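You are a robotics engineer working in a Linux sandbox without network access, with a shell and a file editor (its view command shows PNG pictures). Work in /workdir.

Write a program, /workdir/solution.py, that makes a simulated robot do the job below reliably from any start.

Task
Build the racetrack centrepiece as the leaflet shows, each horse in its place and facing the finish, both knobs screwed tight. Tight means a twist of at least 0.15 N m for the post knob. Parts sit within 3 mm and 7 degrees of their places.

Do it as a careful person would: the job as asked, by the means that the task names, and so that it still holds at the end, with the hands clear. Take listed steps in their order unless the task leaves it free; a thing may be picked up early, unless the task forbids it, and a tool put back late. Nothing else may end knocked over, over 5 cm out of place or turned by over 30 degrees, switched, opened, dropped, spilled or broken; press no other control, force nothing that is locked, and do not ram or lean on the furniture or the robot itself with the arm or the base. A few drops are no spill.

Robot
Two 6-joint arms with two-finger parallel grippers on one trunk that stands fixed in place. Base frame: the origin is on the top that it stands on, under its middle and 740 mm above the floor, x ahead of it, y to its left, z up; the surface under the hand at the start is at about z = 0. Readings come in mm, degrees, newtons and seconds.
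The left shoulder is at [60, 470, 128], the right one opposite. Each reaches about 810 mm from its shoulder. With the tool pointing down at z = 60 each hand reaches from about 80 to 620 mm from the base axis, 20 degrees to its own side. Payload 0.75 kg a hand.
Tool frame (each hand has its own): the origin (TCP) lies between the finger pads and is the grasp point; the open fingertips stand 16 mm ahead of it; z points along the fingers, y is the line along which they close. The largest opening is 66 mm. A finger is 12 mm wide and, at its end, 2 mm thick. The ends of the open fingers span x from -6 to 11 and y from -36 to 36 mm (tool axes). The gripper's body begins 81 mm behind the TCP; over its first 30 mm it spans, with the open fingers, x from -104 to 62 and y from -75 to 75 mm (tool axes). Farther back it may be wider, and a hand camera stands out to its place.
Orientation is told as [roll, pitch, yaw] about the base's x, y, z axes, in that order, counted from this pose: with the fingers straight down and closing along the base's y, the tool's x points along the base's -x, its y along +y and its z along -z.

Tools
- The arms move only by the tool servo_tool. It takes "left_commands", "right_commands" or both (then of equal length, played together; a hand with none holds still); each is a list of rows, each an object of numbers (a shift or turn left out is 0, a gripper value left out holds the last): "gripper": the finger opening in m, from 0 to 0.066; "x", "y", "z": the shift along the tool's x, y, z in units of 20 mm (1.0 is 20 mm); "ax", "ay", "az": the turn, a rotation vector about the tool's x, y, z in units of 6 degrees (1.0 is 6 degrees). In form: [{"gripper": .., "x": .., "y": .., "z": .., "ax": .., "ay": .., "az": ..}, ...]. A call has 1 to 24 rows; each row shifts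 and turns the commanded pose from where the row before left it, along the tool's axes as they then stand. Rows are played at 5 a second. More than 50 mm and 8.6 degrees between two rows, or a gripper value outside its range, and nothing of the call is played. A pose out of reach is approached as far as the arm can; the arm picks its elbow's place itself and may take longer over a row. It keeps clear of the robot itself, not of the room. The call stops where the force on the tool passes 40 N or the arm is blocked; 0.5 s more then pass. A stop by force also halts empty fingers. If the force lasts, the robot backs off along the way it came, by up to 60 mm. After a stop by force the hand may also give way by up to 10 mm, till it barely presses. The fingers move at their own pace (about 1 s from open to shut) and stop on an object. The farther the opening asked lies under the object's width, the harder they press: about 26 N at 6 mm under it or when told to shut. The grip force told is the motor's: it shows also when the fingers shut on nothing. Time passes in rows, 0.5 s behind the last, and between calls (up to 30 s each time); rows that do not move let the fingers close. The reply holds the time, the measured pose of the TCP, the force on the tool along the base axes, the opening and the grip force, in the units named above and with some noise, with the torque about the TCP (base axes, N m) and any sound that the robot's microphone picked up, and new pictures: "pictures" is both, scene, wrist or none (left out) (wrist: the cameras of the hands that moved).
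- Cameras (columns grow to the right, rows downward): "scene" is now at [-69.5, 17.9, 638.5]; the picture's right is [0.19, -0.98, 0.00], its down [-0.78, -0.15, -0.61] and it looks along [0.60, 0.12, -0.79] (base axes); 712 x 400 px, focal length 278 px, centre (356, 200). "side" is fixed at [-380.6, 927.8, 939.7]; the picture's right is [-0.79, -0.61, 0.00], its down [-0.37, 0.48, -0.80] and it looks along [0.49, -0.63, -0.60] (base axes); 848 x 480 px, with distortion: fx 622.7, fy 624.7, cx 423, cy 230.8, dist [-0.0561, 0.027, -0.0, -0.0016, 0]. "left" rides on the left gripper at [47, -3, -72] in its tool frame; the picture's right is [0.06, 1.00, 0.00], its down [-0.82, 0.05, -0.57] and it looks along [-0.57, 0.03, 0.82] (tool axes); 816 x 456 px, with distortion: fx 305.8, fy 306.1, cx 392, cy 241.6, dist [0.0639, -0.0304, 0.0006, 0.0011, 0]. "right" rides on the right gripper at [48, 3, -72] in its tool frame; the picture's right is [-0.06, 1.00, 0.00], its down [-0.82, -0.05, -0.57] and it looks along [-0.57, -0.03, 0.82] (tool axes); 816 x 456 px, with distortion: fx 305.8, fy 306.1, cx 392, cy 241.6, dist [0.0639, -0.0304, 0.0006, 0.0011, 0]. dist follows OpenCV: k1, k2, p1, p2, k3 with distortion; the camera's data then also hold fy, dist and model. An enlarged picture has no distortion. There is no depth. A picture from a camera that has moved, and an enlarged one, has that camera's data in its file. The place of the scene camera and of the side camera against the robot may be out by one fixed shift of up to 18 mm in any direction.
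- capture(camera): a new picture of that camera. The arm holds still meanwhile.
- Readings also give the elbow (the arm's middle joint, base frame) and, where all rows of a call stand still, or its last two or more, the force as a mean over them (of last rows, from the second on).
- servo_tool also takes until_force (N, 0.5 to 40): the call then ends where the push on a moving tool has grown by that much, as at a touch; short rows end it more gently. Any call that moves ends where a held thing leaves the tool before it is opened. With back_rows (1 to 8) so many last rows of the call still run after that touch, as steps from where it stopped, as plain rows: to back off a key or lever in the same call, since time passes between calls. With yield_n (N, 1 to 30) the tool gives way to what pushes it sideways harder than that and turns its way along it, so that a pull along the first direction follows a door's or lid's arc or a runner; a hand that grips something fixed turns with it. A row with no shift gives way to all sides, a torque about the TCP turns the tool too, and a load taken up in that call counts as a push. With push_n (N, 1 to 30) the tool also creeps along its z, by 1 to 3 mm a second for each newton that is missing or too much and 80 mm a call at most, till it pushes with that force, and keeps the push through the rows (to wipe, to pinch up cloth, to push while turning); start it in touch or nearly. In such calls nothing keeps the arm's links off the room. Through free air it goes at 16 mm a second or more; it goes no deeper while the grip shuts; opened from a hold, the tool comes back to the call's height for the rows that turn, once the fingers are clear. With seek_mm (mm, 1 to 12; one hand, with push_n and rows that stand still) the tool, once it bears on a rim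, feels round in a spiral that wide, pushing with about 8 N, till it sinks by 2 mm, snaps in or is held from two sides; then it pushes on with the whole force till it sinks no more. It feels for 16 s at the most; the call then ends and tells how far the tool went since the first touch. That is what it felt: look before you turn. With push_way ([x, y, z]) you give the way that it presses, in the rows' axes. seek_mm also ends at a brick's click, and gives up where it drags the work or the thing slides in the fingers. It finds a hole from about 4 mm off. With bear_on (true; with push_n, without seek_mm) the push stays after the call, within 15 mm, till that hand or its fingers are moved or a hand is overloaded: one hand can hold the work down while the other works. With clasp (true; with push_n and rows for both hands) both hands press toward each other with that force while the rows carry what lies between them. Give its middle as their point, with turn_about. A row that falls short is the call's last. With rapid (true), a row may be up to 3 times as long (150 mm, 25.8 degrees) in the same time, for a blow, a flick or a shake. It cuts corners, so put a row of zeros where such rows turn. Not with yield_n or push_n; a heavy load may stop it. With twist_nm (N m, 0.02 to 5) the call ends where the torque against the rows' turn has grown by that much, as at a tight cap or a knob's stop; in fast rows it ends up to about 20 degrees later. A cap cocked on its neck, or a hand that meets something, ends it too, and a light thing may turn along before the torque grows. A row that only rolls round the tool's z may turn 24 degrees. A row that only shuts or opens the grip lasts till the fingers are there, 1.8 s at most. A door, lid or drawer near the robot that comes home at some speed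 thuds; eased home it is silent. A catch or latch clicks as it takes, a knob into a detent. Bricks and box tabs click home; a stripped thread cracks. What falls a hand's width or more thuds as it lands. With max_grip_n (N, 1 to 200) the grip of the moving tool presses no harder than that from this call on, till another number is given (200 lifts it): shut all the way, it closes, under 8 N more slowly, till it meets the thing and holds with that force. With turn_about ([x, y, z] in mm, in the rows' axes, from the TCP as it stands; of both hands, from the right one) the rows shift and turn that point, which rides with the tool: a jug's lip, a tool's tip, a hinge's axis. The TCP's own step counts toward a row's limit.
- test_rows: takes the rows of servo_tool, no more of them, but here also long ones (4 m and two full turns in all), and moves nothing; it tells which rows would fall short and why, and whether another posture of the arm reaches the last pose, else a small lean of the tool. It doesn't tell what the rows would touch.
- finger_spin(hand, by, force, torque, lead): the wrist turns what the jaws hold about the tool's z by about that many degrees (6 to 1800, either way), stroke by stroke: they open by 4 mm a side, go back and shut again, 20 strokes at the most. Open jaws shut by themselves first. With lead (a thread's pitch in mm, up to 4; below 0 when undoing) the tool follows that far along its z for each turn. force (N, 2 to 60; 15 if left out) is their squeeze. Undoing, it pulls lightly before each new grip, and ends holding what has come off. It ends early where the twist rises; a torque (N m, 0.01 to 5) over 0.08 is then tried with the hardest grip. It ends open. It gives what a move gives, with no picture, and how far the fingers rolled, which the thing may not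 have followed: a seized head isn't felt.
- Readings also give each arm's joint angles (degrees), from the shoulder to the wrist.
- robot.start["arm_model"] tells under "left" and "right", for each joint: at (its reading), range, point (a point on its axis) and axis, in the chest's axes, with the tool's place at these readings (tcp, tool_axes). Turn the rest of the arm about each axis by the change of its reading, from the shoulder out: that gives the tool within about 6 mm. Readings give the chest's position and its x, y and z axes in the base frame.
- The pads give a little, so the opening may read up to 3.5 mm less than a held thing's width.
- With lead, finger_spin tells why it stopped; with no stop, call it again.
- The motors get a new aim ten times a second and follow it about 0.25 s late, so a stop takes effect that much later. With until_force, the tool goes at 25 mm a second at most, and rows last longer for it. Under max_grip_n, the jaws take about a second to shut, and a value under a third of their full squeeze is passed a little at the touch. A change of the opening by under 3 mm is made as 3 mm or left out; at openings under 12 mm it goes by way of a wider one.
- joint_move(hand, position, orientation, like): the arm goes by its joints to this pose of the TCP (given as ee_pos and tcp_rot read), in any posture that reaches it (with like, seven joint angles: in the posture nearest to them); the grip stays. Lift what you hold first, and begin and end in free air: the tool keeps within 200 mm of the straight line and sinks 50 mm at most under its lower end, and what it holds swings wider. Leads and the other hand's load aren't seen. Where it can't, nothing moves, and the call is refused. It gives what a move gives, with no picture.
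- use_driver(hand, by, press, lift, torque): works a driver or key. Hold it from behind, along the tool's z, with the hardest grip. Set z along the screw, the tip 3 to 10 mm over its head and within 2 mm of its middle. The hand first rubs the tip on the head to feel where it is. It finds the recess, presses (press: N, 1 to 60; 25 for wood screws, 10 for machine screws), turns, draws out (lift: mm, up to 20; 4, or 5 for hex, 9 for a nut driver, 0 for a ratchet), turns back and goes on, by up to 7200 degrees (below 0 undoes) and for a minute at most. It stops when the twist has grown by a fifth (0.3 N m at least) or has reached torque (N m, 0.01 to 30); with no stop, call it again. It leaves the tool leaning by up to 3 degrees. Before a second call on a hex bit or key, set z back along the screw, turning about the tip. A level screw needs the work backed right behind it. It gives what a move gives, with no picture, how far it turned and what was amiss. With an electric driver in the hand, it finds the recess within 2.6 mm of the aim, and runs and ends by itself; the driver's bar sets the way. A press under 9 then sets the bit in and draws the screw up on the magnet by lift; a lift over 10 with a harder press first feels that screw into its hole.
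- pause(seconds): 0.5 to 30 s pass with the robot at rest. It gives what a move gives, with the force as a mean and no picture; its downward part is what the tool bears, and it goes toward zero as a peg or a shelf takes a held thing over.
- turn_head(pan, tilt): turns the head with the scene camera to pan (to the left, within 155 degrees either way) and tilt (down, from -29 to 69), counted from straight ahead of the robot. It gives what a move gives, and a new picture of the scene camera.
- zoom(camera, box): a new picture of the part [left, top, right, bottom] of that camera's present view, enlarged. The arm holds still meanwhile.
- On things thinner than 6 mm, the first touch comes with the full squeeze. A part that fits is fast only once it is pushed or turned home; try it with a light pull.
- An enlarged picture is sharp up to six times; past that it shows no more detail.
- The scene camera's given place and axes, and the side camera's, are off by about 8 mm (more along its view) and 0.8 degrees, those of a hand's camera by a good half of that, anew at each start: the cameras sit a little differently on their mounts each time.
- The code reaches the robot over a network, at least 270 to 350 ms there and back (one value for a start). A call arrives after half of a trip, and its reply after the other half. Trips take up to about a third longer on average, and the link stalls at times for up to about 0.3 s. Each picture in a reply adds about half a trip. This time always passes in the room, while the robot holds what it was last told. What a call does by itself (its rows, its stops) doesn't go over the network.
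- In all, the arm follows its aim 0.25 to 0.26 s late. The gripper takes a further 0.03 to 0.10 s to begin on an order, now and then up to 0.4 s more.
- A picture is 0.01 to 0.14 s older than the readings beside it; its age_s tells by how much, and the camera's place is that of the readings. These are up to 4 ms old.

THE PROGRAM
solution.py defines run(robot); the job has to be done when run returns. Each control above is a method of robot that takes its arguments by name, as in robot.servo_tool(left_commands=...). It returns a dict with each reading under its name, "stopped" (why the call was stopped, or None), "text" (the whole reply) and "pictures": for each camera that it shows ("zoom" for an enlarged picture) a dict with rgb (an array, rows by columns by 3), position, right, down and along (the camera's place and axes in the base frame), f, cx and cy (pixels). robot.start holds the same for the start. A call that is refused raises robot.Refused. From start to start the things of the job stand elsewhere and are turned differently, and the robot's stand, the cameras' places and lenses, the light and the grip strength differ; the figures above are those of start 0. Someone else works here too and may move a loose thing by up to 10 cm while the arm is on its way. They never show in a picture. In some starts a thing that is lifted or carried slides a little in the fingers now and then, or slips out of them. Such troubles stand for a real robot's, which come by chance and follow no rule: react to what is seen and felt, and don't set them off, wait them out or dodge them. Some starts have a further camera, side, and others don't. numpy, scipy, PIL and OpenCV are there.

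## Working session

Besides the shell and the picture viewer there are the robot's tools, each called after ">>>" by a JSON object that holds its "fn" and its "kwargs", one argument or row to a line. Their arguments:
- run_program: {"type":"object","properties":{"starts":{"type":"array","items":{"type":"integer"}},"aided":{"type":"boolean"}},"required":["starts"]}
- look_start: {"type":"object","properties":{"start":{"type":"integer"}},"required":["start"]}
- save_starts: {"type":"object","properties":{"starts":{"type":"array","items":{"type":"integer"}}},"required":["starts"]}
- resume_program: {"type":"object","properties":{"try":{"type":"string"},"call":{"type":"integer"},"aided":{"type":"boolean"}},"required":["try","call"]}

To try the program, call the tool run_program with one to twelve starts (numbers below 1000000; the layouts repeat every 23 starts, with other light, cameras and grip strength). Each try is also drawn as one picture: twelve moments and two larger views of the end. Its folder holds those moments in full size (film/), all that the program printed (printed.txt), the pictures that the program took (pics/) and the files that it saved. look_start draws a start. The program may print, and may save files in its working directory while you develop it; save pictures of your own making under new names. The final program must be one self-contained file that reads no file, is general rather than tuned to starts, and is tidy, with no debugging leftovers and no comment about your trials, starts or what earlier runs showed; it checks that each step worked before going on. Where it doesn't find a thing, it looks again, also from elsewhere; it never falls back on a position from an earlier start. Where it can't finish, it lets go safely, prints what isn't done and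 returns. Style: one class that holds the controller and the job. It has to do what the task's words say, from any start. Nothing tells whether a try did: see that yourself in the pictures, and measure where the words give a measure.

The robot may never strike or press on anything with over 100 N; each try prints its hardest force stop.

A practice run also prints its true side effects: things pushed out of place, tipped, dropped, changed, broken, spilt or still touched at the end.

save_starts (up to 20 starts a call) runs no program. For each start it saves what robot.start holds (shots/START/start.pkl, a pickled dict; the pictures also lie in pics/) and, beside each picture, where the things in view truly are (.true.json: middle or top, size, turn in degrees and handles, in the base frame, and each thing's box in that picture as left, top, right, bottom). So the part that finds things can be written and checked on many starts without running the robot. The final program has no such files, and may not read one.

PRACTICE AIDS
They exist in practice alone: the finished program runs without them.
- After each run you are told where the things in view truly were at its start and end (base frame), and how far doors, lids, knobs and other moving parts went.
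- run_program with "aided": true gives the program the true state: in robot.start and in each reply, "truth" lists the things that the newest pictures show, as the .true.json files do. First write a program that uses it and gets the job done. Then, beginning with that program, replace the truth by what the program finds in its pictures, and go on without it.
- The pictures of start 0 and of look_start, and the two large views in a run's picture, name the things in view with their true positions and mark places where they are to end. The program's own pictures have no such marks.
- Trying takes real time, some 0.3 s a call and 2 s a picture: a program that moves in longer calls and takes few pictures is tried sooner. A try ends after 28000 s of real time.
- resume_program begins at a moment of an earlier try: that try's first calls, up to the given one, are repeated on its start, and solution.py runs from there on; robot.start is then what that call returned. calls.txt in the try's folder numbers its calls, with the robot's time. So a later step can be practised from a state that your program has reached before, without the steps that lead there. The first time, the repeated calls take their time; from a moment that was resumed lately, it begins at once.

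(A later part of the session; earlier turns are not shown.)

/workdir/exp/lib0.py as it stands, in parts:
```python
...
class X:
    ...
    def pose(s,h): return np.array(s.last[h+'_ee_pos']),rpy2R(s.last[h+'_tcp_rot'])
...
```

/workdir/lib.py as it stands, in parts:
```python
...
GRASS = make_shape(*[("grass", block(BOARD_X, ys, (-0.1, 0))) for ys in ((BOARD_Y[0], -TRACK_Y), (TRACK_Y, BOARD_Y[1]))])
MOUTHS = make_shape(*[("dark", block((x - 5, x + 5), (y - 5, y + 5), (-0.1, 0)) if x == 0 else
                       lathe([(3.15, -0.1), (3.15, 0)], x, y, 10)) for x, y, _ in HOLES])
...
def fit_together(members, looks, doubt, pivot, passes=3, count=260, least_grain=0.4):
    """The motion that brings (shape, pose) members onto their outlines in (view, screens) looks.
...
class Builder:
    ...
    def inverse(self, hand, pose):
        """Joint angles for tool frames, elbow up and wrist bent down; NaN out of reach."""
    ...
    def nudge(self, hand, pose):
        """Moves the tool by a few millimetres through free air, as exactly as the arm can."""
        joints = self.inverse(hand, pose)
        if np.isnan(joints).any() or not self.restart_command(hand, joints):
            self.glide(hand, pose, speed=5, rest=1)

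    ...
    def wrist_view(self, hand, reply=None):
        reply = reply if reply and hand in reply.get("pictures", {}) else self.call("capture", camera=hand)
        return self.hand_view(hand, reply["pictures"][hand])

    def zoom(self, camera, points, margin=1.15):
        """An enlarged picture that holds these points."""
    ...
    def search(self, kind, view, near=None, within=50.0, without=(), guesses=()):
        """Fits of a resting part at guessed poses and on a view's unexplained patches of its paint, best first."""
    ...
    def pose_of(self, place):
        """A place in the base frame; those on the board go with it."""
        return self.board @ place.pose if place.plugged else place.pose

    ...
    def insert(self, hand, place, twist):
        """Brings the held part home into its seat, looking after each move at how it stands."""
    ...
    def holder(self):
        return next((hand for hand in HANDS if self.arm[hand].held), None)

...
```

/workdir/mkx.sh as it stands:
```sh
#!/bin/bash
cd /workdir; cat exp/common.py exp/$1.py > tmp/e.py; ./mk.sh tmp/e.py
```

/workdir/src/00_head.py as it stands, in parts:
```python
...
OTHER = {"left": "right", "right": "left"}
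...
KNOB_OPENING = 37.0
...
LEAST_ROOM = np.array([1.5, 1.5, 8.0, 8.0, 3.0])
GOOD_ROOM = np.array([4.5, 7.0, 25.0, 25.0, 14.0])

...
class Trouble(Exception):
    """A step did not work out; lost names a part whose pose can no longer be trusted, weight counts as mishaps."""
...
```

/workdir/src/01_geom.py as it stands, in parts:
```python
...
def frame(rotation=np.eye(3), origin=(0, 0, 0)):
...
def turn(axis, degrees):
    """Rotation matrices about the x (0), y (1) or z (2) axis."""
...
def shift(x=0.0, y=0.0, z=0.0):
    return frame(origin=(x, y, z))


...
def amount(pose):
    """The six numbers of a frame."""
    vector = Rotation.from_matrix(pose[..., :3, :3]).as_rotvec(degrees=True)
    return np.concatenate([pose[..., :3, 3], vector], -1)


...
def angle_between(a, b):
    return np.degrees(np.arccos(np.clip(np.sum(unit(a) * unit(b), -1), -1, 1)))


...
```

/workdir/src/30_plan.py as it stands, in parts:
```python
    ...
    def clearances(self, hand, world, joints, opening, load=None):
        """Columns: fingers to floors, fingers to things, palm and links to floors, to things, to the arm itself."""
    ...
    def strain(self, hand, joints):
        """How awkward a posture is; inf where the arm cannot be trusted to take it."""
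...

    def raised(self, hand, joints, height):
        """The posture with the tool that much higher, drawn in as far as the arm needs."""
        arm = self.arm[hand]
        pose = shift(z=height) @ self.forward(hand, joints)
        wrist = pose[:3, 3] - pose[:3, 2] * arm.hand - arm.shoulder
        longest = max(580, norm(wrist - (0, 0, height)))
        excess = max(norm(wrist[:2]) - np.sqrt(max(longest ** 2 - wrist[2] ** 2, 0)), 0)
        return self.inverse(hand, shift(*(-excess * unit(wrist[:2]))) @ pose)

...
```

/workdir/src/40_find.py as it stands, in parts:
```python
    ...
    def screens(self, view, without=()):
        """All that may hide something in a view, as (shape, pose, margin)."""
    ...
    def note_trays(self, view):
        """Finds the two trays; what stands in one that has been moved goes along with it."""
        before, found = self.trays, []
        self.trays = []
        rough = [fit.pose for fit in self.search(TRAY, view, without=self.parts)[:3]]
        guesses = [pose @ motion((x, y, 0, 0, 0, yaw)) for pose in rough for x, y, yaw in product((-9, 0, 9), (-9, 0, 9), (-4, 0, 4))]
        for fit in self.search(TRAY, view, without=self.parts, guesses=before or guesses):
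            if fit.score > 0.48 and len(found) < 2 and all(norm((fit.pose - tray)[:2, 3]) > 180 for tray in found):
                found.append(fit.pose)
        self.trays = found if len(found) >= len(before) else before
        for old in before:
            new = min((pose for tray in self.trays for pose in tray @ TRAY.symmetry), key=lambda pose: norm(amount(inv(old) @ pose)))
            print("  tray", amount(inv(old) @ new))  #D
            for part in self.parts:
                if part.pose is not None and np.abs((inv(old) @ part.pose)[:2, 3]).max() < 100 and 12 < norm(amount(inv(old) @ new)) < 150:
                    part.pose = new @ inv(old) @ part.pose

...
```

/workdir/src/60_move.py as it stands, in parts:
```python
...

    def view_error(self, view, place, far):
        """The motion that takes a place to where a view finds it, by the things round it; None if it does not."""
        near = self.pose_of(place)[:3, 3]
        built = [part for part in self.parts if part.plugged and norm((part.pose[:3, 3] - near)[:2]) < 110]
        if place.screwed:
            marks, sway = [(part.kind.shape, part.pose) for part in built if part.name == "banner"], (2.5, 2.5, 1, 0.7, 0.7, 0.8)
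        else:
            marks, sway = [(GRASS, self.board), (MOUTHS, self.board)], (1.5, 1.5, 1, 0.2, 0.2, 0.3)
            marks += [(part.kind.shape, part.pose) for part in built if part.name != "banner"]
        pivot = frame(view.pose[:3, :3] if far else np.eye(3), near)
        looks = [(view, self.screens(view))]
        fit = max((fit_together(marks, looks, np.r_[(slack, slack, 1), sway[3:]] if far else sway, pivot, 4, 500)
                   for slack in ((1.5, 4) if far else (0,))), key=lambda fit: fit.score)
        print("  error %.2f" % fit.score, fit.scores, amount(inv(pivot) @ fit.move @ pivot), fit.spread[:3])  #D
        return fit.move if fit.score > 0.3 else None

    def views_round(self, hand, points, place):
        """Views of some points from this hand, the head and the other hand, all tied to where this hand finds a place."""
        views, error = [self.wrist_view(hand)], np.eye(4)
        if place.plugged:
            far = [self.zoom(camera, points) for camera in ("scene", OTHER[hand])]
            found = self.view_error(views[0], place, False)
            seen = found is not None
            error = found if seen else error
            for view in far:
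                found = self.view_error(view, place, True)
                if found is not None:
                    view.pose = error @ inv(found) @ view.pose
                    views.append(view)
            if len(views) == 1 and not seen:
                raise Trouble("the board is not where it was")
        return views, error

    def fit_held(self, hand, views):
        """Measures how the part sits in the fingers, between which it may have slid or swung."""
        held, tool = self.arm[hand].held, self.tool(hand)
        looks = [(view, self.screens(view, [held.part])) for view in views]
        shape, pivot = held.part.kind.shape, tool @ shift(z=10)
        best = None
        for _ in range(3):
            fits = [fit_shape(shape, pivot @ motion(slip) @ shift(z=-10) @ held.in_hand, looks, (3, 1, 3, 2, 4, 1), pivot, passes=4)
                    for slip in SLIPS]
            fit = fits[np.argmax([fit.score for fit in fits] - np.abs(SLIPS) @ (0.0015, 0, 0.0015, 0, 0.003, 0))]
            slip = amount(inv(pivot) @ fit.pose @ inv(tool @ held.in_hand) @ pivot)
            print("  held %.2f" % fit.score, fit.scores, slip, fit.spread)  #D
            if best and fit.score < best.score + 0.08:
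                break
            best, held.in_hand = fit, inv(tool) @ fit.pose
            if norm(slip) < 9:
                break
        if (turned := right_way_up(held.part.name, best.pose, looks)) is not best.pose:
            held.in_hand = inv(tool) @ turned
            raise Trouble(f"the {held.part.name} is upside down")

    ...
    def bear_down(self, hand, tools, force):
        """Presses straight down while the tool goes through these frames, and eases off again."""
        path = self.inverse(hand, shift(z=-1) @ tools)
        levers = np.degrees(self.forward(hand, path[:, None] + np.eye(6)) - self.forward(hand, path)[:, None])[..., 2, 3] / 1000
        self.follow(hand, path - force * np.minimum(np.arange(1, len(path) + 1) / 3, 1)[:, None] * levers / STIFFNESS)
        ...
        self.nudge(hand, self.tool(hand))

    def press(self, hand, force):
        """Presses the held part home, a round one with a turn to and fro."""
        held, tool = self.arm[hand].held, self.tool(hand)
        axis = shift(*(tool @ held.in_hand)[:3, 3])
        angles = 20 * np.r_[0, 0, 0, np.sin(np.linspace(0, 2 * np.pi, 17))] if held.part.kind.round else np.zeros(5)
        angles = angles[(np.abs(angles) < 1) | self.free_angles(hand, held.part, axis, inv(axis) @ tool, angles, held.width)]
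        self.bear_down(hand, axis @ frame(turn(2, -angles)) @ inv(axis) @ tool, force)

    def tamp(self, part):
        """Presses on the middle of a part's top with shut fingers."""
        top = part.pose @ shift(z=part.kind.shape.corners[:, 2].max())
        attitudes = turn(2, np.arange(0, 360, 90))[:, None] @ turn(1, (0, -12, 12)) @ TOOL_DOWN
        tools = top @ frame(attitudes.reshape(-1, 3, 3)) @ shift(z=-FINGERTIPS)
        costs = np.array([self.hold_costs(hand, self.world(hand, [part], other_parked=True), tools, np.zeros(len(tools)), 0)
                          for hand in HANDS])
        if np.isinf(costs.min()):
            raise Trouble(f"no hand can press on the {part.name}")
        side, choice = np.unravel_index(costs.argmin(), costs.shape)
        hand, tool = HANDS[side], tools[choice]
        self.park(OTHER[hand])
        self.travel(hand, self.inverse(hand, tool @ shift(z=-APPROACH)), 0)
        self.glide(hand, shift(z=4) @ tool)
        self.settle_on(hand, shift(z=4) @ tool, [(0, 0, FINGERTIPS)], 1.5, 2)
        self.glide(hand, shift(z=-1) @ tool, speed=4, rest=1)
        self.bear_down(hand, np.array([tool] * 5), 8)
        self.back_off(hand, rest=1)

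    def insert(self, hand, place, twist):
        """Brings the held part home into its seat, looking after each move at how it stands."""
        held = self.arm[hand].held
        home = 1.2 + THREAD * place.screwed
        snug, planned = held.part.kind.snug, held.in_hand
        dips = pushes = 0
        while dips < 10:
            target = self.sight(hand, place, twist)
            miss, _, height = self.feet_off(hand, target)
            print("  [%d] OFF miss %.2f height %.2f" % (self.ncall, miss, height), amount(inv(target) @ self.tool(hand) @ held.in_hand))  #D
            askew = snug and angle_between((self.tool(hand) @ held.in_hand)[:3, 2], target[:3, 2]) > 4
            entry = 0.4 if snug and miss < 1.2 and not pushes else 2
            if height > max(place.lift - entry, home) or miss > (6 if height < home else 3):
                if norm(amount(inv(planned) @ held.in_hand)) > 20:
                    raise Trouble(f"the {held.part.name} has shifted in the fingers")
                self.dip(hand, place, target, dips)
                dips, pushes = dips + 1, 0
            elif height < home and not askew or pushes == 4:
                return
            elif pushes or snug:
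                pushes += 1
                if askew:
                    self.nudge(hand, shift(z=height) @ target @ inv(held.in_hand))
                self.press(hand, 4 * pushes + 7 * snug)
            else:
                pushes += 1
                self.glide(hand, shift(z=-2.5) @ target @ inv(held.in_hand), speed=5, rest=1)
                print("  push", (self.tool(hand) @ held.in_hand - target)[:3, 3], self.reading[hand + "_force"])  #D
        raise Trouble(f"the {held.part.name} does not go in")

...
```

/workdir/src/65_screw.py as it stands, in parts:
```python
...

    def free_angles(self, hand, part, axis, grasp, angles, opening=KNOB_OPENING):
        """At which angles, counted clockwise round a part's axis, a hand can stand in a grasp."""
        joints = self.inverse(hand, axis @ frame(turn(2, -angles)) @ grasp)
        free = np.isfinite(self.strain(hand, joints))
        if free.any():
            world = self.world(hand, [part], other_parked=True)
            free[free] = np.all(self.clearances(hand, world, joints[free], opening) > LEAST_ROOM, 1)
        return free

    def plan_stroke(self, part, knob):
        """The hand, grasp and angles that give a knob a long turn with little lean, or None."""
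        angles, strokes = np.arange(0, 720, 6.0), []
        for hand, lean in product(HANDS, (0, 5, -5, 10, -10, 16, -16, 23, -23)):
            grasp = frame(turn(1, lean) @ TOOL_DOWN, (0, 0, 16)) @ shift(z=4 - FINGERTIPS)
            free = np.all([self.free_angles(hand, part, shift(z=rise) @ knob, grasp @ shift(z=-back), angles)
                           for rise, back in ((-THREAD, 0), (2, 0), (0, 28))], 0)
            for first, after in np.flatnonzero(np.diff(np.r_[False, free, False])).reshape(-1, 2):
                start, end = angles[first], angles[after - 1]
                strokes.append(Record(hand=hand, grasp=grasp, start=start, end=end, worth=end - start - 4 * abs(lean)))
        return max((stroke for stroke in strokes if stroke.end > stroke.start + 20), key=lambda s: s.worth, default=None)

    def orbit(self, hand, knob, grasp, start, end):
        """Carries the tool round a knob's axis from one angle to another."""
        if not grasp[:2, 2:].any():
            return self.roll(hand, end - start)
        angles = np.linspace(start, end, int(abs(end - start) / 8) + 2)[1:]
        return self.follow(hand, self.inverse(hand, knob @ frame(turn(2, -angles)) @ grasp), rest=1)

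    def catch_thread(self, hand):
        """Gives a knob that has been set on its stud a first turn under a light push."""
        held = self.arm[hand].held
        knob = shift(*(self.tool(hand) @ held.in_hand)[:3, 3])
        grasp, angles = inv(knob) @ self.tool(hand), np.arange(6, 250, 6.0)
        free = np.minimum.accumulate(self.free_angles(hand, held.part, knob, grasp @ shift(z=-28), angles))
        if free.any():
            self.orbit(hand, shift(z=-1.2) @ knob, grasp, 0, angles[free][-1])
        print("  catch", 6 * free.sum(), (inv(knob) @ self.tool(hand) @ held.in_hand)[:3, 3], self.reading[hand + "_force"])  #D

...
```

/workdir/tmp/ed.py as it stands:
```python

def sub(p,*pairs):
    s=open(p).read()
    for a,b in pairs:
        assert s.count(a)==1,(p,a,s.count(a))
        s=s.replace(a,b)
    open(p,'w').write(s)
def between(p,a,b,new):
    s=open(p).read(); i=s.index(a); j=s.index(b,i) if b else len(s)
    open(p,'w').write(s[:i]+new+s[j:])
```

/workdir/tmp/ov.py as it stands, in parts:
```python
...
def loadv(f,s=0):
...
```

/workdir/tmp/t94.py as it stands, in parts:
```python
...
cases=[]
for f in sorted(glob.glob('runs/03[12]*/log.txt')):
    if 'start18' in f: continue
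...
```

```bash
cd /workdir && cat > tmp/e1.py <<'EOF'
from ed import *
p='src/60_move.py'
between(p,'    def view_error(','    def fit_held(','''    def view_error(self, view, place, far):
        """A fit of the things round a place, with the motion that takes the place to where a view finds it."""
        near = self.pose_of(place)[:3, 3]
        built = [part for part in self.parts if part.plugged and norm((part.pose[:3, 3] - near)[:2]) < 110]
        if place.screwed:
            marks, sway = [(part.kind.shape, part.pose) for part in built if part.name == "banner"], (2.5, 2.5, 1, 0.7, 0.7, 0.8)
        else:
            marks, sway = [(GRASS, self.board), (MOUTHS, self.board)], (1.5, 1.5, 1, 0.2, 0.2, 0.3)
            marks += [(part.kind.shape, part.pose) for part in built if part.name != "banner"]
        pivot = frame(view.pose[:3, :3] if far else np.eye(3), near)
        looks = [(view, self.screens(view))]
        fits = [fit_together(marks, looks, np.r_[(slack, slack, 1), sway[3:]] if far else sway, pivot, 4, 500)
                for slack in ((1.5, 4) if far else (0,))]
        fit = max(fits, key=lambda fit: fit.score); print("  error %.2f" % fit.score, fit.scores, amount(inv(pivot) @ fit.move @ pivot), fit.spread[:3])  #D
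        return max(fits, key=lambda fit: fit.score)

    def views_round(self, hand, points, place):
        """Views of some points from this hand, the head and the other hand, all tied to where this hand finds a place."""
        views = [self.wrist_view(hand)]
        if not place.plugged:
            return views, np.eye(4)
        far = [self.zoom(camera, points) for camera in ("scene", OTHER[hand])]
        own, *fits = [self.view_error(view, place, view is not views[0]) for view in views + far]
        if max(fit.score for fit in (own, *fits)) < 0.38:
            raise Trouble("the board is not where it was")
        error = own.move if own.score > 0.3 else np.eye(4)
        for view, fit in zip(far, fits):
            if fit.score > 0.3:
                view.pose = error @ inv(fit.move) @ view.pose
                views.append(view)
        return views, error

''')
between(p,'    def press(self','    def tamp(','''    def press(self, hand, force, depth):
        """Presses the held part so much deeper, a round one with a turn to and fro where there is ample room."""
        held, tool = self.arm[hand].held, self.tool(hand)
        axis = shift(*(tool @ held.in_hand)[:3, 3])
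        angles = 20 * np.r_[0, 0, 0, np.sin(np.linspace(0, 2 * np.pi, 17))] if held.part.kind.round else np.zeros(5)
        tools = round_about(axis, inv(axis) @ tool, angles)
        free = self.has_room(hand, held.part, shift(z=-depth) @ tools, held.width, AMPLE_ROOM)
        self.bear_down(hand, tools[free | (np.abs(angles) < 1)], force)

''')
sub(p,('''            askew = snug and angle_between((self.tool(hand) @ held.in_hand)[:3, 2], target[:3, 2]) > 4
''',''),
('''            elif height < home and not askew or pushes == 4:''','''            elif height < home or pushes == 4:'''),
('''                if askew:
                    self.nudge(hand, shift(z=height) @ target @ inv(held.in_hand))
                self.press(hand, 4 * pushes + 7 * snug)
''','''                tool = target @ inv(held.in_hand)
                askew = angle_between((self.tool(hand) @ held.in_hand)[:3, 2], target[:3, 2]) > 4
                if snug and askew and self.has_room(hand, held.part, tool[None], held.width)[0]:
                    self.nudge(hand, shift(z=height) @ tool)
                self.press(hand, 4 * pushes + 7 * snug, height)
'''))
p='src/65_screw.py'
between(p,'    def free_angles(','    def plan_stroke(','')
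sub(p,('''            free = np.all([self.free_angles(hand, part, shift(z=rise) @ knob, grasp @ shift(z=-back), angles)
''','''            tools = round_about(knob, grasp, angles)
            free = np.all([self.has_room(hand, part, shift(z=rise) @ tools @ shift(z=-back), KNOB_OPENING)
'''),
('self.inverse(hand, knob @ frame(turn(2, -angles)) @ grasp), rest=1)','self.inverse(hand, round_about(knob, grasp, angles)), rest=1)'),
('''        free = np.minimum.accumulate(self.free_angles(hand, held.part, knob, grasp @ shift(z=-28), angles))
''','''        tools = round_about(knob, grasp @ shift(z=-28), angles)
        free = np.minimum.accumulate(self.has_room(hand, held.part, tools, KNOB_OPENING))
'''))
sub('src/30_plan.py',('''    def raised(self, hand''','''    def has_room(self, hand, part, tools, opening, least=LEAST_ROOM):
        """In which of these tool frames a hand can stand while it works on a part."""
        joints = self.inverse(hand, tools)
        free = np.isfinite(self.strain(hand, joints))
        if free.any():
            world = self.world(hand, [part], other_parked=True)
            free[free] = np.all(self.clearances(hand, world, joints[free], opening) > least, 1)
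        return free

    def raised(self, hand'''))
sub('src/00_head.py',('''GOOD_ROOM = ''','''AMPLE_ROOM = np.array([0.0, 2.5, 8.0, 14.0, 3.0])
GOOD_ROOM = '''))
sub('src/40_find.py',('guesses=before or guesses','guesses=before + guesses'))
EOF
python3 tmp/e1.py && cat src/01_geom.py | sed -n 1,75p; grep -n "free_angles" -r src tmp/*.py | cut -c1-80
```

```text
# ---------------------------------------------------------------- rigid motions (mm, degrees)

def frame(rotation=np.eye(3), origin=(0, 0, 0)):
    rotation = np.asarray(rotation, float)
    out = np.zeros(np.broadcast_shapes(rotation.shape[:-2], np.shape(origin)[:-1]) + (4, 4))
    out[..., :3, :3] = rotation
    out[..., :3, 3] = origin
    out[..., 3, 3] = 1
    return out


def turn(axis, degrees):
    """Rotation matrices about the x (0), y (1) or z (2) axis."""
    angle = np.radians(degrees)
    i, j = (axis + 1) % 3, (axis + 2) % 3
    out = np.zeros(np.shape(angle) + (3, 3))
    out[..., axis, axis] = 1
    out[..., i, i] = out[..., j, j] = np.cos(angle)
    out[..., j, i] = np.sin(angle)
    out[..., i, j] = -np.sin(angle)
    return out


def shift(x=0.0, y=0.0, z=0.0):
    return frame(origin=(x, y, z))


def motion(step):
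    """The frame for six numbers: a shift and a rotation vector."""
    step = np.asarray(step, float)
    return frame(Rotation.from_rotvec(step[..., 3:], degrees=True).as_matrix(), step[..., :3])


def amount(pose):
    """The six numbers of a frame."""
    vector = Rotation.from_matrix(pose[..., :3, :3]).as_rotvec(degrees=True)
    return np.concatenate([pose[..., :3, 3], vector], -1)


def carry(pose, points):
    return np.asarray(points, float) @ np.swapaxes(pose[..., :3, :3], -1, -2) + (
        pose[..., None, :3, 3] if pose.ndim > 2 else pose[:3, 3])


def unit(vector):
    vector = np.asarray(vector, float)
    return vector / np.maximum(norm(vector, axis=-1, keepdims=True), 1e-12)


def angle_between(a, b):
    return np.degrees(np.arccos(np.clip(np.sum(unit(a) * unit(b), -1), -1, 1)))


def heading(vector):
    return np.degrees(np.arctan2(vector[..., 1], vector[..., 0]))


def blend(start, end, shares):
    """Frames on the straight way between two frames."""
    return start @ motion(np.outer(shares, amount(inv(start) @ end)))


def row_between(start, end):
    """The servo_tool row that leads from one frame to another."""
    step = amount(inv(start) @ end) / (20, 20, 20, 6, 6, 6)
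    return dict(zip(("x", "y", "z", "ax", "ay", "az"), map(float, step)))


# ---------------------------------------------------------------- cameras

def make_view(picture, pose, gains=1.0):
    """A picture with its lens; pixel centres lie at whole numbers. mask tells where to search it for parts."""
    return Record(rgb=np.clip(np.asarray(picture["rgb"]) * gains + 0.5, 0, 255).astype(np.uint8), pose=pose, mask=1.0,
                  focal=np.array([picture["f"], picture.get("fy", picture["f"])], float),
tmp/e1.py:59:between(p,'    def free_angles(','    def plan_stroke(','')
tmp/e1.py:60:sub(p,('''            free = np.all([self.free_angles(hand, part, s
tmp/e1.py:65:('''        free = np.minimum.accumulate(self.free_angles(hand, hel
tmp/lib_old.py:2048:        angles = angles[(np.abs(angles) < 1) | self.free_ang
tmp/lib_old.py:2164:    def free_angles(self, hand, part, axis, grasp, angles, o
tmp/lib_old.py:2178:            free = np.all([self.free_angles(hand, part, shif
tmp/lib_old.py:2197:        free = np.minimum.accumulate(self.free_angles(hand, 
```

```bash
cd /workdir && cat > tmp/e1.py <<'EOF'
from ed import *
sub('src/01_geom.py',('''def row_between(''','''def round_about(axis, grasp, angles):
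    """The tool frames that a grasp takes at these angles, counted clockwise round a frame's z."""
    return axis @ frame(turn(2, -angles)) @ grasp


def row_between('''))
EOF
python3 tmp/e1.py && ./mkx.sh e9; cat tmp/t104.py; cat tmp/t93.py | head -30; ls tmp/*.py | grep -v '/t[0-9]' | tr '\n' ' '
```

```text
import glob,re,numpy as np
best=[]
for f in sorted(glob.glob('runs/02[5-9]_*/log.txt')+glob.glob('runs/03*/log.txt')):
    L=open(f).read().split('\n'); name=None; seq=[]; sc=[]
    for l in L:
        m=re.search(r'PICK (.*) (left|right) slant',l)
        if m: name=m[1]
        if l.startswith('  error'):
            sc.append(float(l.split()[1]))
            if len(sc)==3: best.append((max(sc),f[5:-8],name)); sc=[]
        m=re.search(r'OFF miss ([\d.]+) height ([-\d.]+) \[(.*)\]',l)
        if m and name in('bush','podium'): v=np.array(m[3].split(),float); seq.append((float(m[1]),float(m[2]),np.hypot(*v[3:5])))
        m=re.search(r'press (\d+) (\d+) \[([^]]*)\]',l)
        if m and seq: seq.append('P%s/%.0f'%(m[2],np.hypot(*np.array(m[3].split(),float)[:2])))
        if (l.startswith('  put') or 'TROUBLE' in l) and seq:
            if any(not isinstance(s,str) and s[2]>4 and s[1]<9 for s in seq) or any(isinstance(s,str) and int(s.split('/')[1])>3 for s in seq): print(f[5:-8].replace('start',''),name,*[s if isinstance(s,str) else '(%.1f h%.1f a%.0f)'%s for s in seq[1:]][-8:],re.sub(' +',' ',l)[:48])
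            seq=[]
print(len(best),sorted(best)[:24])
import sys,glob,time; sys.path.insert(0,'tmp')
from ov import *
np.set_printoptions(precision=1,suppress=True,linewidth=200)
# options for picking: run:view:name
for a in sys.argv[1:]:
    r,n,name=a.split(':'); b,v=loadv(glob.glob(f'runs/{r}/v/{int(n):04d}_*')[0]); b.permitted=lambda *a:True; b.failed=[]
    step=next(s for s in b.unfinished() if s[0]==name)
    for p in b.parts:
        if p.name==name and p.pose is not None and p.step is None:
            t=time.time(); plan=b.plan_pick(p,b.place_of(step)); t=time.time()-t
            print(name,p.pose[:3,3],'in leaflet',(inv(b.leaflet)@p.pose)[:3,3],(inv(b.leaflet)@p.pose)[:3,2],'bench',(inv(b.bench)@p.pose)[:3,3],'%.1fs'%t)
            if plan:
                q=b.inverse(plan.hand,np.array([plan.tool,plan.tool@shift(z=-APPROACH),shift(z=HOVER)@plan.tool]))
                print('  ',plan.hand,'w',plan.width,'cost %.1f'%plan.cost,'skew',amount(plan.skew)[3].round(),'slant %.0f'%angle_between(plan.tool[:3,2],(0,0,-1)),'strain',b.strain(plan.hand,q),'room',b.clearances(plan.hand,b.world(plan.hand,[p],True),q,plan.width+12).min(0))
            sh=b.plan_shove(p)
            if sh: print('   shove',sh.hand,(sh.end-sh.start)[:3,3],'%.1f'%sh.cost)
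tmp/c1.py tmp/e.py tmp/e1.py tmp/ed.py tmp/g1.py tmp/g2.py tmp/g3.py tmp/g4.py tmp/g5.py tmp/g6.py tmp/ins.py tmp/l1.py tmp/l2.py tmp/l3.py tmp/l4.py tmp/l5.py tmp/l6.py tmp/lib_old.py tmp/ov.py tmp/plot.py tmp/s1.py tmp/s2.py tmp/s3.py tmp/s4.py tmp/sv.py 
```

```bash
cd /workdir && cat > tmp/t110.py <<'EOF'
import sys,glob,re,os; sys.path.insert(0,'tmp')
from ov import *
np.set_printoptions(precision=1,suppress=True,linewidth=200)
# room during the wriggle at each first press
for f in sorted(glob.glob('runs/03[12]*/log.txt')):
    d=os.path.dirname(f); L=open(f).read().split('\n'); last=None
    for l in L:
        m=re.search(r'\[(\d+)\] OFF miss ([\d.]+) height ([-\d.]+)',l)
        if m: last=(int(m[1]),float(m[3]))
        m=re.search(r'press (\d+) (\d+) ',l)
        if m and last and int(m[1])>=11:
            g=glob.glob(f'{d}/v/{last[0]:04d}_*')
            if not g: continue
            b,v=loadv(g[0]); hand=b.holder()
            if not hand: continue
            held=b.arm[hand].held; tool=b.tool(hand)
            if not held.part.kind.round: continue
            axis=shift(*(tool@held.in_hand)[:3,3])
            T=shift(z=-last[1])@round_about(axis,inv(axis)@tool,np.array([0,-20,20.]))
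            r=b.clearances(hand,b.world(hand,[held.part],True),b.inverse(hand,T),held.width)
            print(d[5:].replace('start',''),held.part.name,m[1],m[2],'h%.1f'%last[1],r[0,:4],r[1:,1],r[1:,3])
            last=None
EOF
python3 tmp/t110.py
```

```text
031_100 bush 11 20 h6.4 [20.4 19.9 60.  48.1] [23.7 17.4] [49.3 46.3]
031_100 bush 11 20 h8.0 [17.7  8.7 60.  39.5] [13.5  6.6] [35.2 45.8]
031_100 bush 11 20 h8.9 [19.   8.9 60.  49.7] [ 6.1 12.3] [50.3 44.8]
031_101 bush 11 20 h6.1 [19.1 21.  60.  43.1] [17.6 16.5] [44.6 43.5]
031_101 bush 11 20 h6.2 [18.5  7.1 60.  31.7] [10.5  5.1] [31.7 31.8]
031_101 bush 11 20 h9.1 [18.3 11.  60.  43.4] [ 7.3 13.7] [46.1 40.8]
031_101 podium 11 12 h5.8 [ 4.   2.1 60.  20.7] [-4.   4.7] [27.3 21.6]
031_102 bush 11 20 h9.1 [13.5  5.6 35.4 12.2] [-1.4 13.5] [17.  2.]
031_102 bush 11 19 h9.1 [21.8 11.  22.4 26.9] [15.   2.9] [-0.1 35.4]
031_102 podium 11 6 h4.2 [ 6.5 -0.9  9.1  0.2] [-2.5 60. ] [-6.8  nan]
031_102 podium 15 8 h4.2 [ 6.5 -1.3  8.3 -0.2] [-3.1 60. ] [-6.3  nan]
031_103 bush 11 20 h5.3 [19.5 18.4 60.  51.9] [23.6 17. ] [50.5 54.4]
031_103 bush 15 20 h-1.1 [18.1 19.  60.  51.8] [24.3 15.7] [50.9 53.7]
031_103 bush 11 20 h7.7 [18.6 12.5 60.  38.7] [15.2  8.9] [40.1 45.6]
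031_103 bush 11 20 h4.7 [20.5  7.8 60.  47.3] [12.   5.9] [47.3 44.6]
031_103 podium 11 20 h5.2 [ 4.3  6.4 60.  30.6] [10.3  0.5] [31.3 36.3]
031_103 podium 11 20 h6.2 [ 2.9  7.8 60.  28.6] [11.7  1.1] [28.  35.7]
031_92 bush 11 20 h6.4 [19.9 20.1 60.  48.6] [24.1 15.7] [50.3 46.1]
031_92 bush 11 20 h6.2 [18.2  7.7 60.  39.1] [11.9  5.3] [40.2 41. ]
031_92 bush 11 20 h10.1 [17.5  4.7 60.  40.3] [4.4 9. ] [40.3 40.3]
031_92 podium 11 20 h5.7 [ 4.5 15.4 60.  38.6] [12.7 12.9] [38.5 38.6]
031_92 podium 11 20 h6.0 [ 2.5 10.8 60.  27.4] [3. 3.] [27.4 27.4]
031_93 bush 11 20 h5.1 [20.5 18.8 60.  45.5] [20.2 16.5] [48.1 44.7]
031_93 bush 11 20 h8.6 [19.5  9.3 60.  43.1] [13.3  5.9] [44.5 44.4]
031_93 bush 15 20 h1.6 [19.3  8.  60.  42.5] [12.2  5.3] [44.1 43.4]
031_93 bush 11 15 h8.9 [17.9 10.  19.4 18.4] [60.   2.7] [ nan 31.8]
031_93 podium 11 20 h5.7 [ 2.9 16.2 60.  36.7] [12.7 13.4] [36.8 36.7]
031_93 podium 11 20 h5.3 [ 3.6  9.1 60.  27.5] [3.4 2.7] [27.5 27.5]
031_94 bush 11 20 h6.7 [16.4  9.3 36.9 20.6] [ 2.5 17.2] [20.6  9.5]
031_94 bush 11 20 h6.0 [17.8  6.5 60.  45.3] [ 3.6 10. ] [45.3 41.8]
031_94 podium 11 20 h9.8 [ 2.3  4.2 60.  18.9] [0.6 7.6] [20.9 26.8]
031_95 bush 11 20 h8.9 [21.   9.5 60.  37.9] [12.7  8.6] [23.8 49.3]
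031_95 bush 11 20 h8.7 [19.2  7.3 60.  45.2] [11.   5.4] [45.2 42.7]
031_95 podium 11 20 h5.5 [ 4.6  9.8 60.  26.3] [13.3  3.2] [26.5 33.4]
031_96 bush 11 20 h6.2 [20.9 19.9 60.  47.2] [21.4 17.1] [49.1 47. ]
031_96 bush 11 20 h5.4 [16.9  8.5 60.  29.7] [9.2 4.5] [29.7 29.7]
031_96 bush 11 20 h9.0 [19.   8.2 60.  48. ] [ 5.1 11.8] [48.  43.1]
031_96 podium 11 6 h4.6 [ 1.4 -0.6 37.  12.9] [-1.4 60. ] [1.3 nan]
031_96 podium 15 6 h1.6 [ 1.2 -0.8 37.  12.6] [-1.9 60. ] [1.7 nan]
031_96 podium 19 6 h1.3 [ 1.5 -0.5 37.3 12.8] [-1.8 60. ] [1.8 nan]
031_97 bush 11 20 h8.1 [19.7  9.  60.  33. ] [11.8  7.4] [33.  33.1]
031_97 bush 11 17 h8.8 [17.5 10.3 28.2 25.8] [13.7  3. ] [-1.7 35. ]
031_97 podium 11 8 h9.5 [ 1.9 -0.  35.2 12.2] [-1. 60.] [2.4 nan]
031_97 podium 15 6 h1.3 [ 1.8 -0.5 36.7 12.9] [-2. 60.] [1.5 nan]
031_98 bush 11 13 h8.9 [14.5  9.7 60.  25.9] [60.   2.6] [ nan 25.9]
031_98 bush 15 13 h2.9 [14.9 10.4 60.  27.1] [60.   3.2] [ nan 27.1]
031_98 bush 11 20 h8.4 [19.2  8.4 60.  47.5] [ 5.4 12.6] [53.  45.1]
031_98 podium 11 19 h3.9 [ 1.9 22.5 32.4 26.1] [13.8 27.3] [ 5.1 46.6]
031_98 podium 11 19 h5.0 [ 0.9  5.7 60.  16.1] [ 2.3 -2.1] [16.1 16.1]
031_99 bush 11 20 h6.2 [19.2  7.3 60.  37.3] [ 6.3 11.7] [37.3 37.6]
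031_99 bush 11 20 h8.2 [19.3 12.4 60.  25.3] [8.5 6.8] [25.3 25.5]
031_99 podium 11 17 h9.4 [ 3.2  4.  60.  21.4] [0.8 6.6] [21.2 27.6]
032_100 bush 11 20 h6.1 [20.5 19.6 60.  47.3] [23.3 18.5] [48.4 45.8]
032_100 bush 11 20 h8.5 [19.7  8.7 60.  42.6] [12.3  5.9] [43.8 44.2]
032_100 bush 11 20 h5.5 [18.6  8.5 60.  50.4] [ 5.6 11.8] [51.8 47.2]
032_100 podium 11 12 h3.7 [ 1.2  2.8 60.  18.9] [-3.2  4.1] [26.9 18.4]
032_100 podium 15 6 h4.0 [-3.   0.8 60.  17.1] [-4.1  3. ] [22.5 15.1]
032_103 bush 11 20 h4.9 [20.1 22.3 60.  48.3] [20.3 18.8] [47.4 50.7]
032_103 bush 11 20 h8.2 [19.3 12.6 60.  39. ] [15.2  8.9] [39.9 45.9]
032_103 bush 11 20 h5.7 [18.5  6.1 60.  40.9] [9.7 4. ] [40.9 40. ]
032_103 podium 11 12 h6.6 [ 2.   4.3 31.8 11.1] [-0.7  1.1] [ 14.4 -16.6]
032_12 bush 11 20 h5.0 [20.1 19.8 60.  47.1] [21.1 16.1] [49.2 46.6]
032_12 bush 11 20 h8.8 [19.   8.5 60.  39.1] [12.6  6. ] [39.7 39.1]
032_12 bush 11 20 h8.0 [17.1  7.8 60.  51.1] [9.2 6.1] [48.4 47. ]
032_12 bush 15 20 h1.2 [16.6  6.8 60.  50.5] [8.1 5.3] [48.8 47.2]
032_12 bush 19 6 h-1.3 [ 3.7  2.8 60.  39. ] [ 2.4 -0.1] [42.8 37. ]
032_12 podium 11 20 h6.2 [ 4.8 16.  60.  39.3] [15.9  9.1] [39.3 39.3]
032_12 podium 11 20 h5.6 [ 0.7  9.3 60.  25.2] [2.5 2.6] [25.2 25.2]
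032_13 bush 11 20 h4.3 [17.3 11.4 60.  27.5] [ 4.7 14.6] [28.3 19.8]
032_13 bush 11 20 h9.0 [19.   6.6 60.  47.2] [ 3.6 10.3] [48.  42.6]
032_13 bush 15 20 h2.7 [18.5  6.2 60.  47. ] [3.2 9.9] [47.4 42.3]
032_13 podium 11 17 h3.6 [ 3.1  8.9 60.  22.9] [4.1 2.3] [23.2 23.6]
032_14 bush 11 20 h5.0 [20.4 21.4 60.  46.5] [20.2 16.5] [48.2 46.5]
032_14 bush 11 20 h8.9 [13.8  7.6 60.  34.7] [10.4  3.4] [34.7 34.7]
032_14 bush 15 20 h1.3 [13.7  6.9 60.  35.7] [8.5 3. ] [35.7 35.7]
032_14 bush 11 17 h8.6 [17.2 11.2 19.4 27.8] [60.   3.5] [ nan 31.5]
032_14 podium 11 20 h5.0 [ 1.4 13.1 60.  34.3] [14.6 14.6] [35.1 33.1]
032_14 podium 11 20 h4.8 [ 3.7 10.6 60.  27.7] [2.8 3.3] [27.7 27.7]
032_15 bush 11 20 h5.8 [20.5 21.1 60.  43.5] [18.5 18. ] [45.2 43.9]
032_15 bush 11 20 h8.3 [14.3  8.7 60.  35.8] [11.7  4.4] [35.8 36.1]
032_15 bush 11 15 h10.1 [14.8 11.3 36.  26.9] [60.   3.6] [ nan 31.2]
032_15 podium 11 20 h5.3 [ 2.3  9.4 59.  22.1] [5.2 6.8] [28.4 18.6]
032_15 podium 11 20 h4.9 [ 5.3  9.1 60.  28.1] [4.2 3.3] [28.1 28.1]
032_16 bush 11 17 h9.4 [17.9  4.5 49.3 15.3] [9.3 2. ] [27.3  6.1]
032_16 bush 11 17 h8.7 [18.1 10.8 19.6 21.3] [15.3  3.5] [-7. 32.]
032_16 podium 11 20 h5.7 [ 2.3  7.6 60.  24.9] [3.2 0.9] [19.3 19. ]
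032_17 bush 11 20 h8.9 [17.8  7.4 60.  31.8] [9.8 5.7] [31.8 32.4]
032_17 bush 11 20 h8.7 [18.4 10.1 60.  45. ] [ 7.2 13.5] [49.5 44.4]
032_17 podium 11 17 h8.4 [ 4.1  9.4 60.  25.1] [3. 2.] [21.5 21.2]
032_17 podium 15 11 h-0.5 [ 4.3  9.4 60.  24.8] [3.4 3. ] [22.5 22.1]
032_17 podium 11 13 h4.7 [ 0.5  3.4 53.  18.7] [ 0.9 60. ] [8.4 nan]
032_17 podium 11 15 h5.5 [-0.3  4.9 53.2 27.6] [60.   1.6] [nan 25.]
032_19 bush 11 17 h4.3 [19.3  6.8 54.3 20.6] [60.   3.3] [nan 11.]
032_19 bush 11 20 h9.6 [21.  10.2 60.  47.9] [ 7.1 14.6] [53.9 46.4]
032_19 podium 11 20 h6.2 [ 4.4  9.7 60.  22.7] [3.9 2.2] [21.7 21.9]
032_20 bush 11 20 h9.3 [15.4 10.8 59.8 26. ] [ 4.  13.8] [26.5 17.4]
032_20 bush 11 20 h9.1 [17.6  8.6 60.  42.8] [ 5.4 10.1] [42.8 31.4]
032_20 bush 15 20 h1.9 [17.4  8.2 60.  42.2] [ 5.2 10.3] [42.2 31.5]
032_20 podium 11 20 h6.6 [ 4.3 13.4 60.  36.6] [10.9  6.2] [36.6 36.6]
032_20 podium 11 20 h9.9 [ 2.   7.6 60.  17.4] [3.2 0.3] [17.4 17.4]
032_21 bush 11 20 h7.4 [24.  23.3 60.  49.2] [24.4 18.6] [50.  47.9]
032_21 bush 11 20 h7.7 [18.7  8.  60.  39.1] [11.7  4.9] [39.5 40.9]
032_21 bush 15 20 h2.3 [18.4  7.5 60.  38.9] [11.3  4.2] [39.2 40.9]
032_21 bush 11 20 h7.5 [17.1  6.1 60.  45.3] [ 4.3 10.6] [45.3 42.9]
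032_21 bush 15 20 h1.2 [16.8  5.8 60.  44.9] [ 3.3 10. ] [44.9 42.5]
032_21 podium 11 17 h9.6 [ 1.4  1.1 60.  19.8] [-3.   4.7] [28.7 17.2]
```

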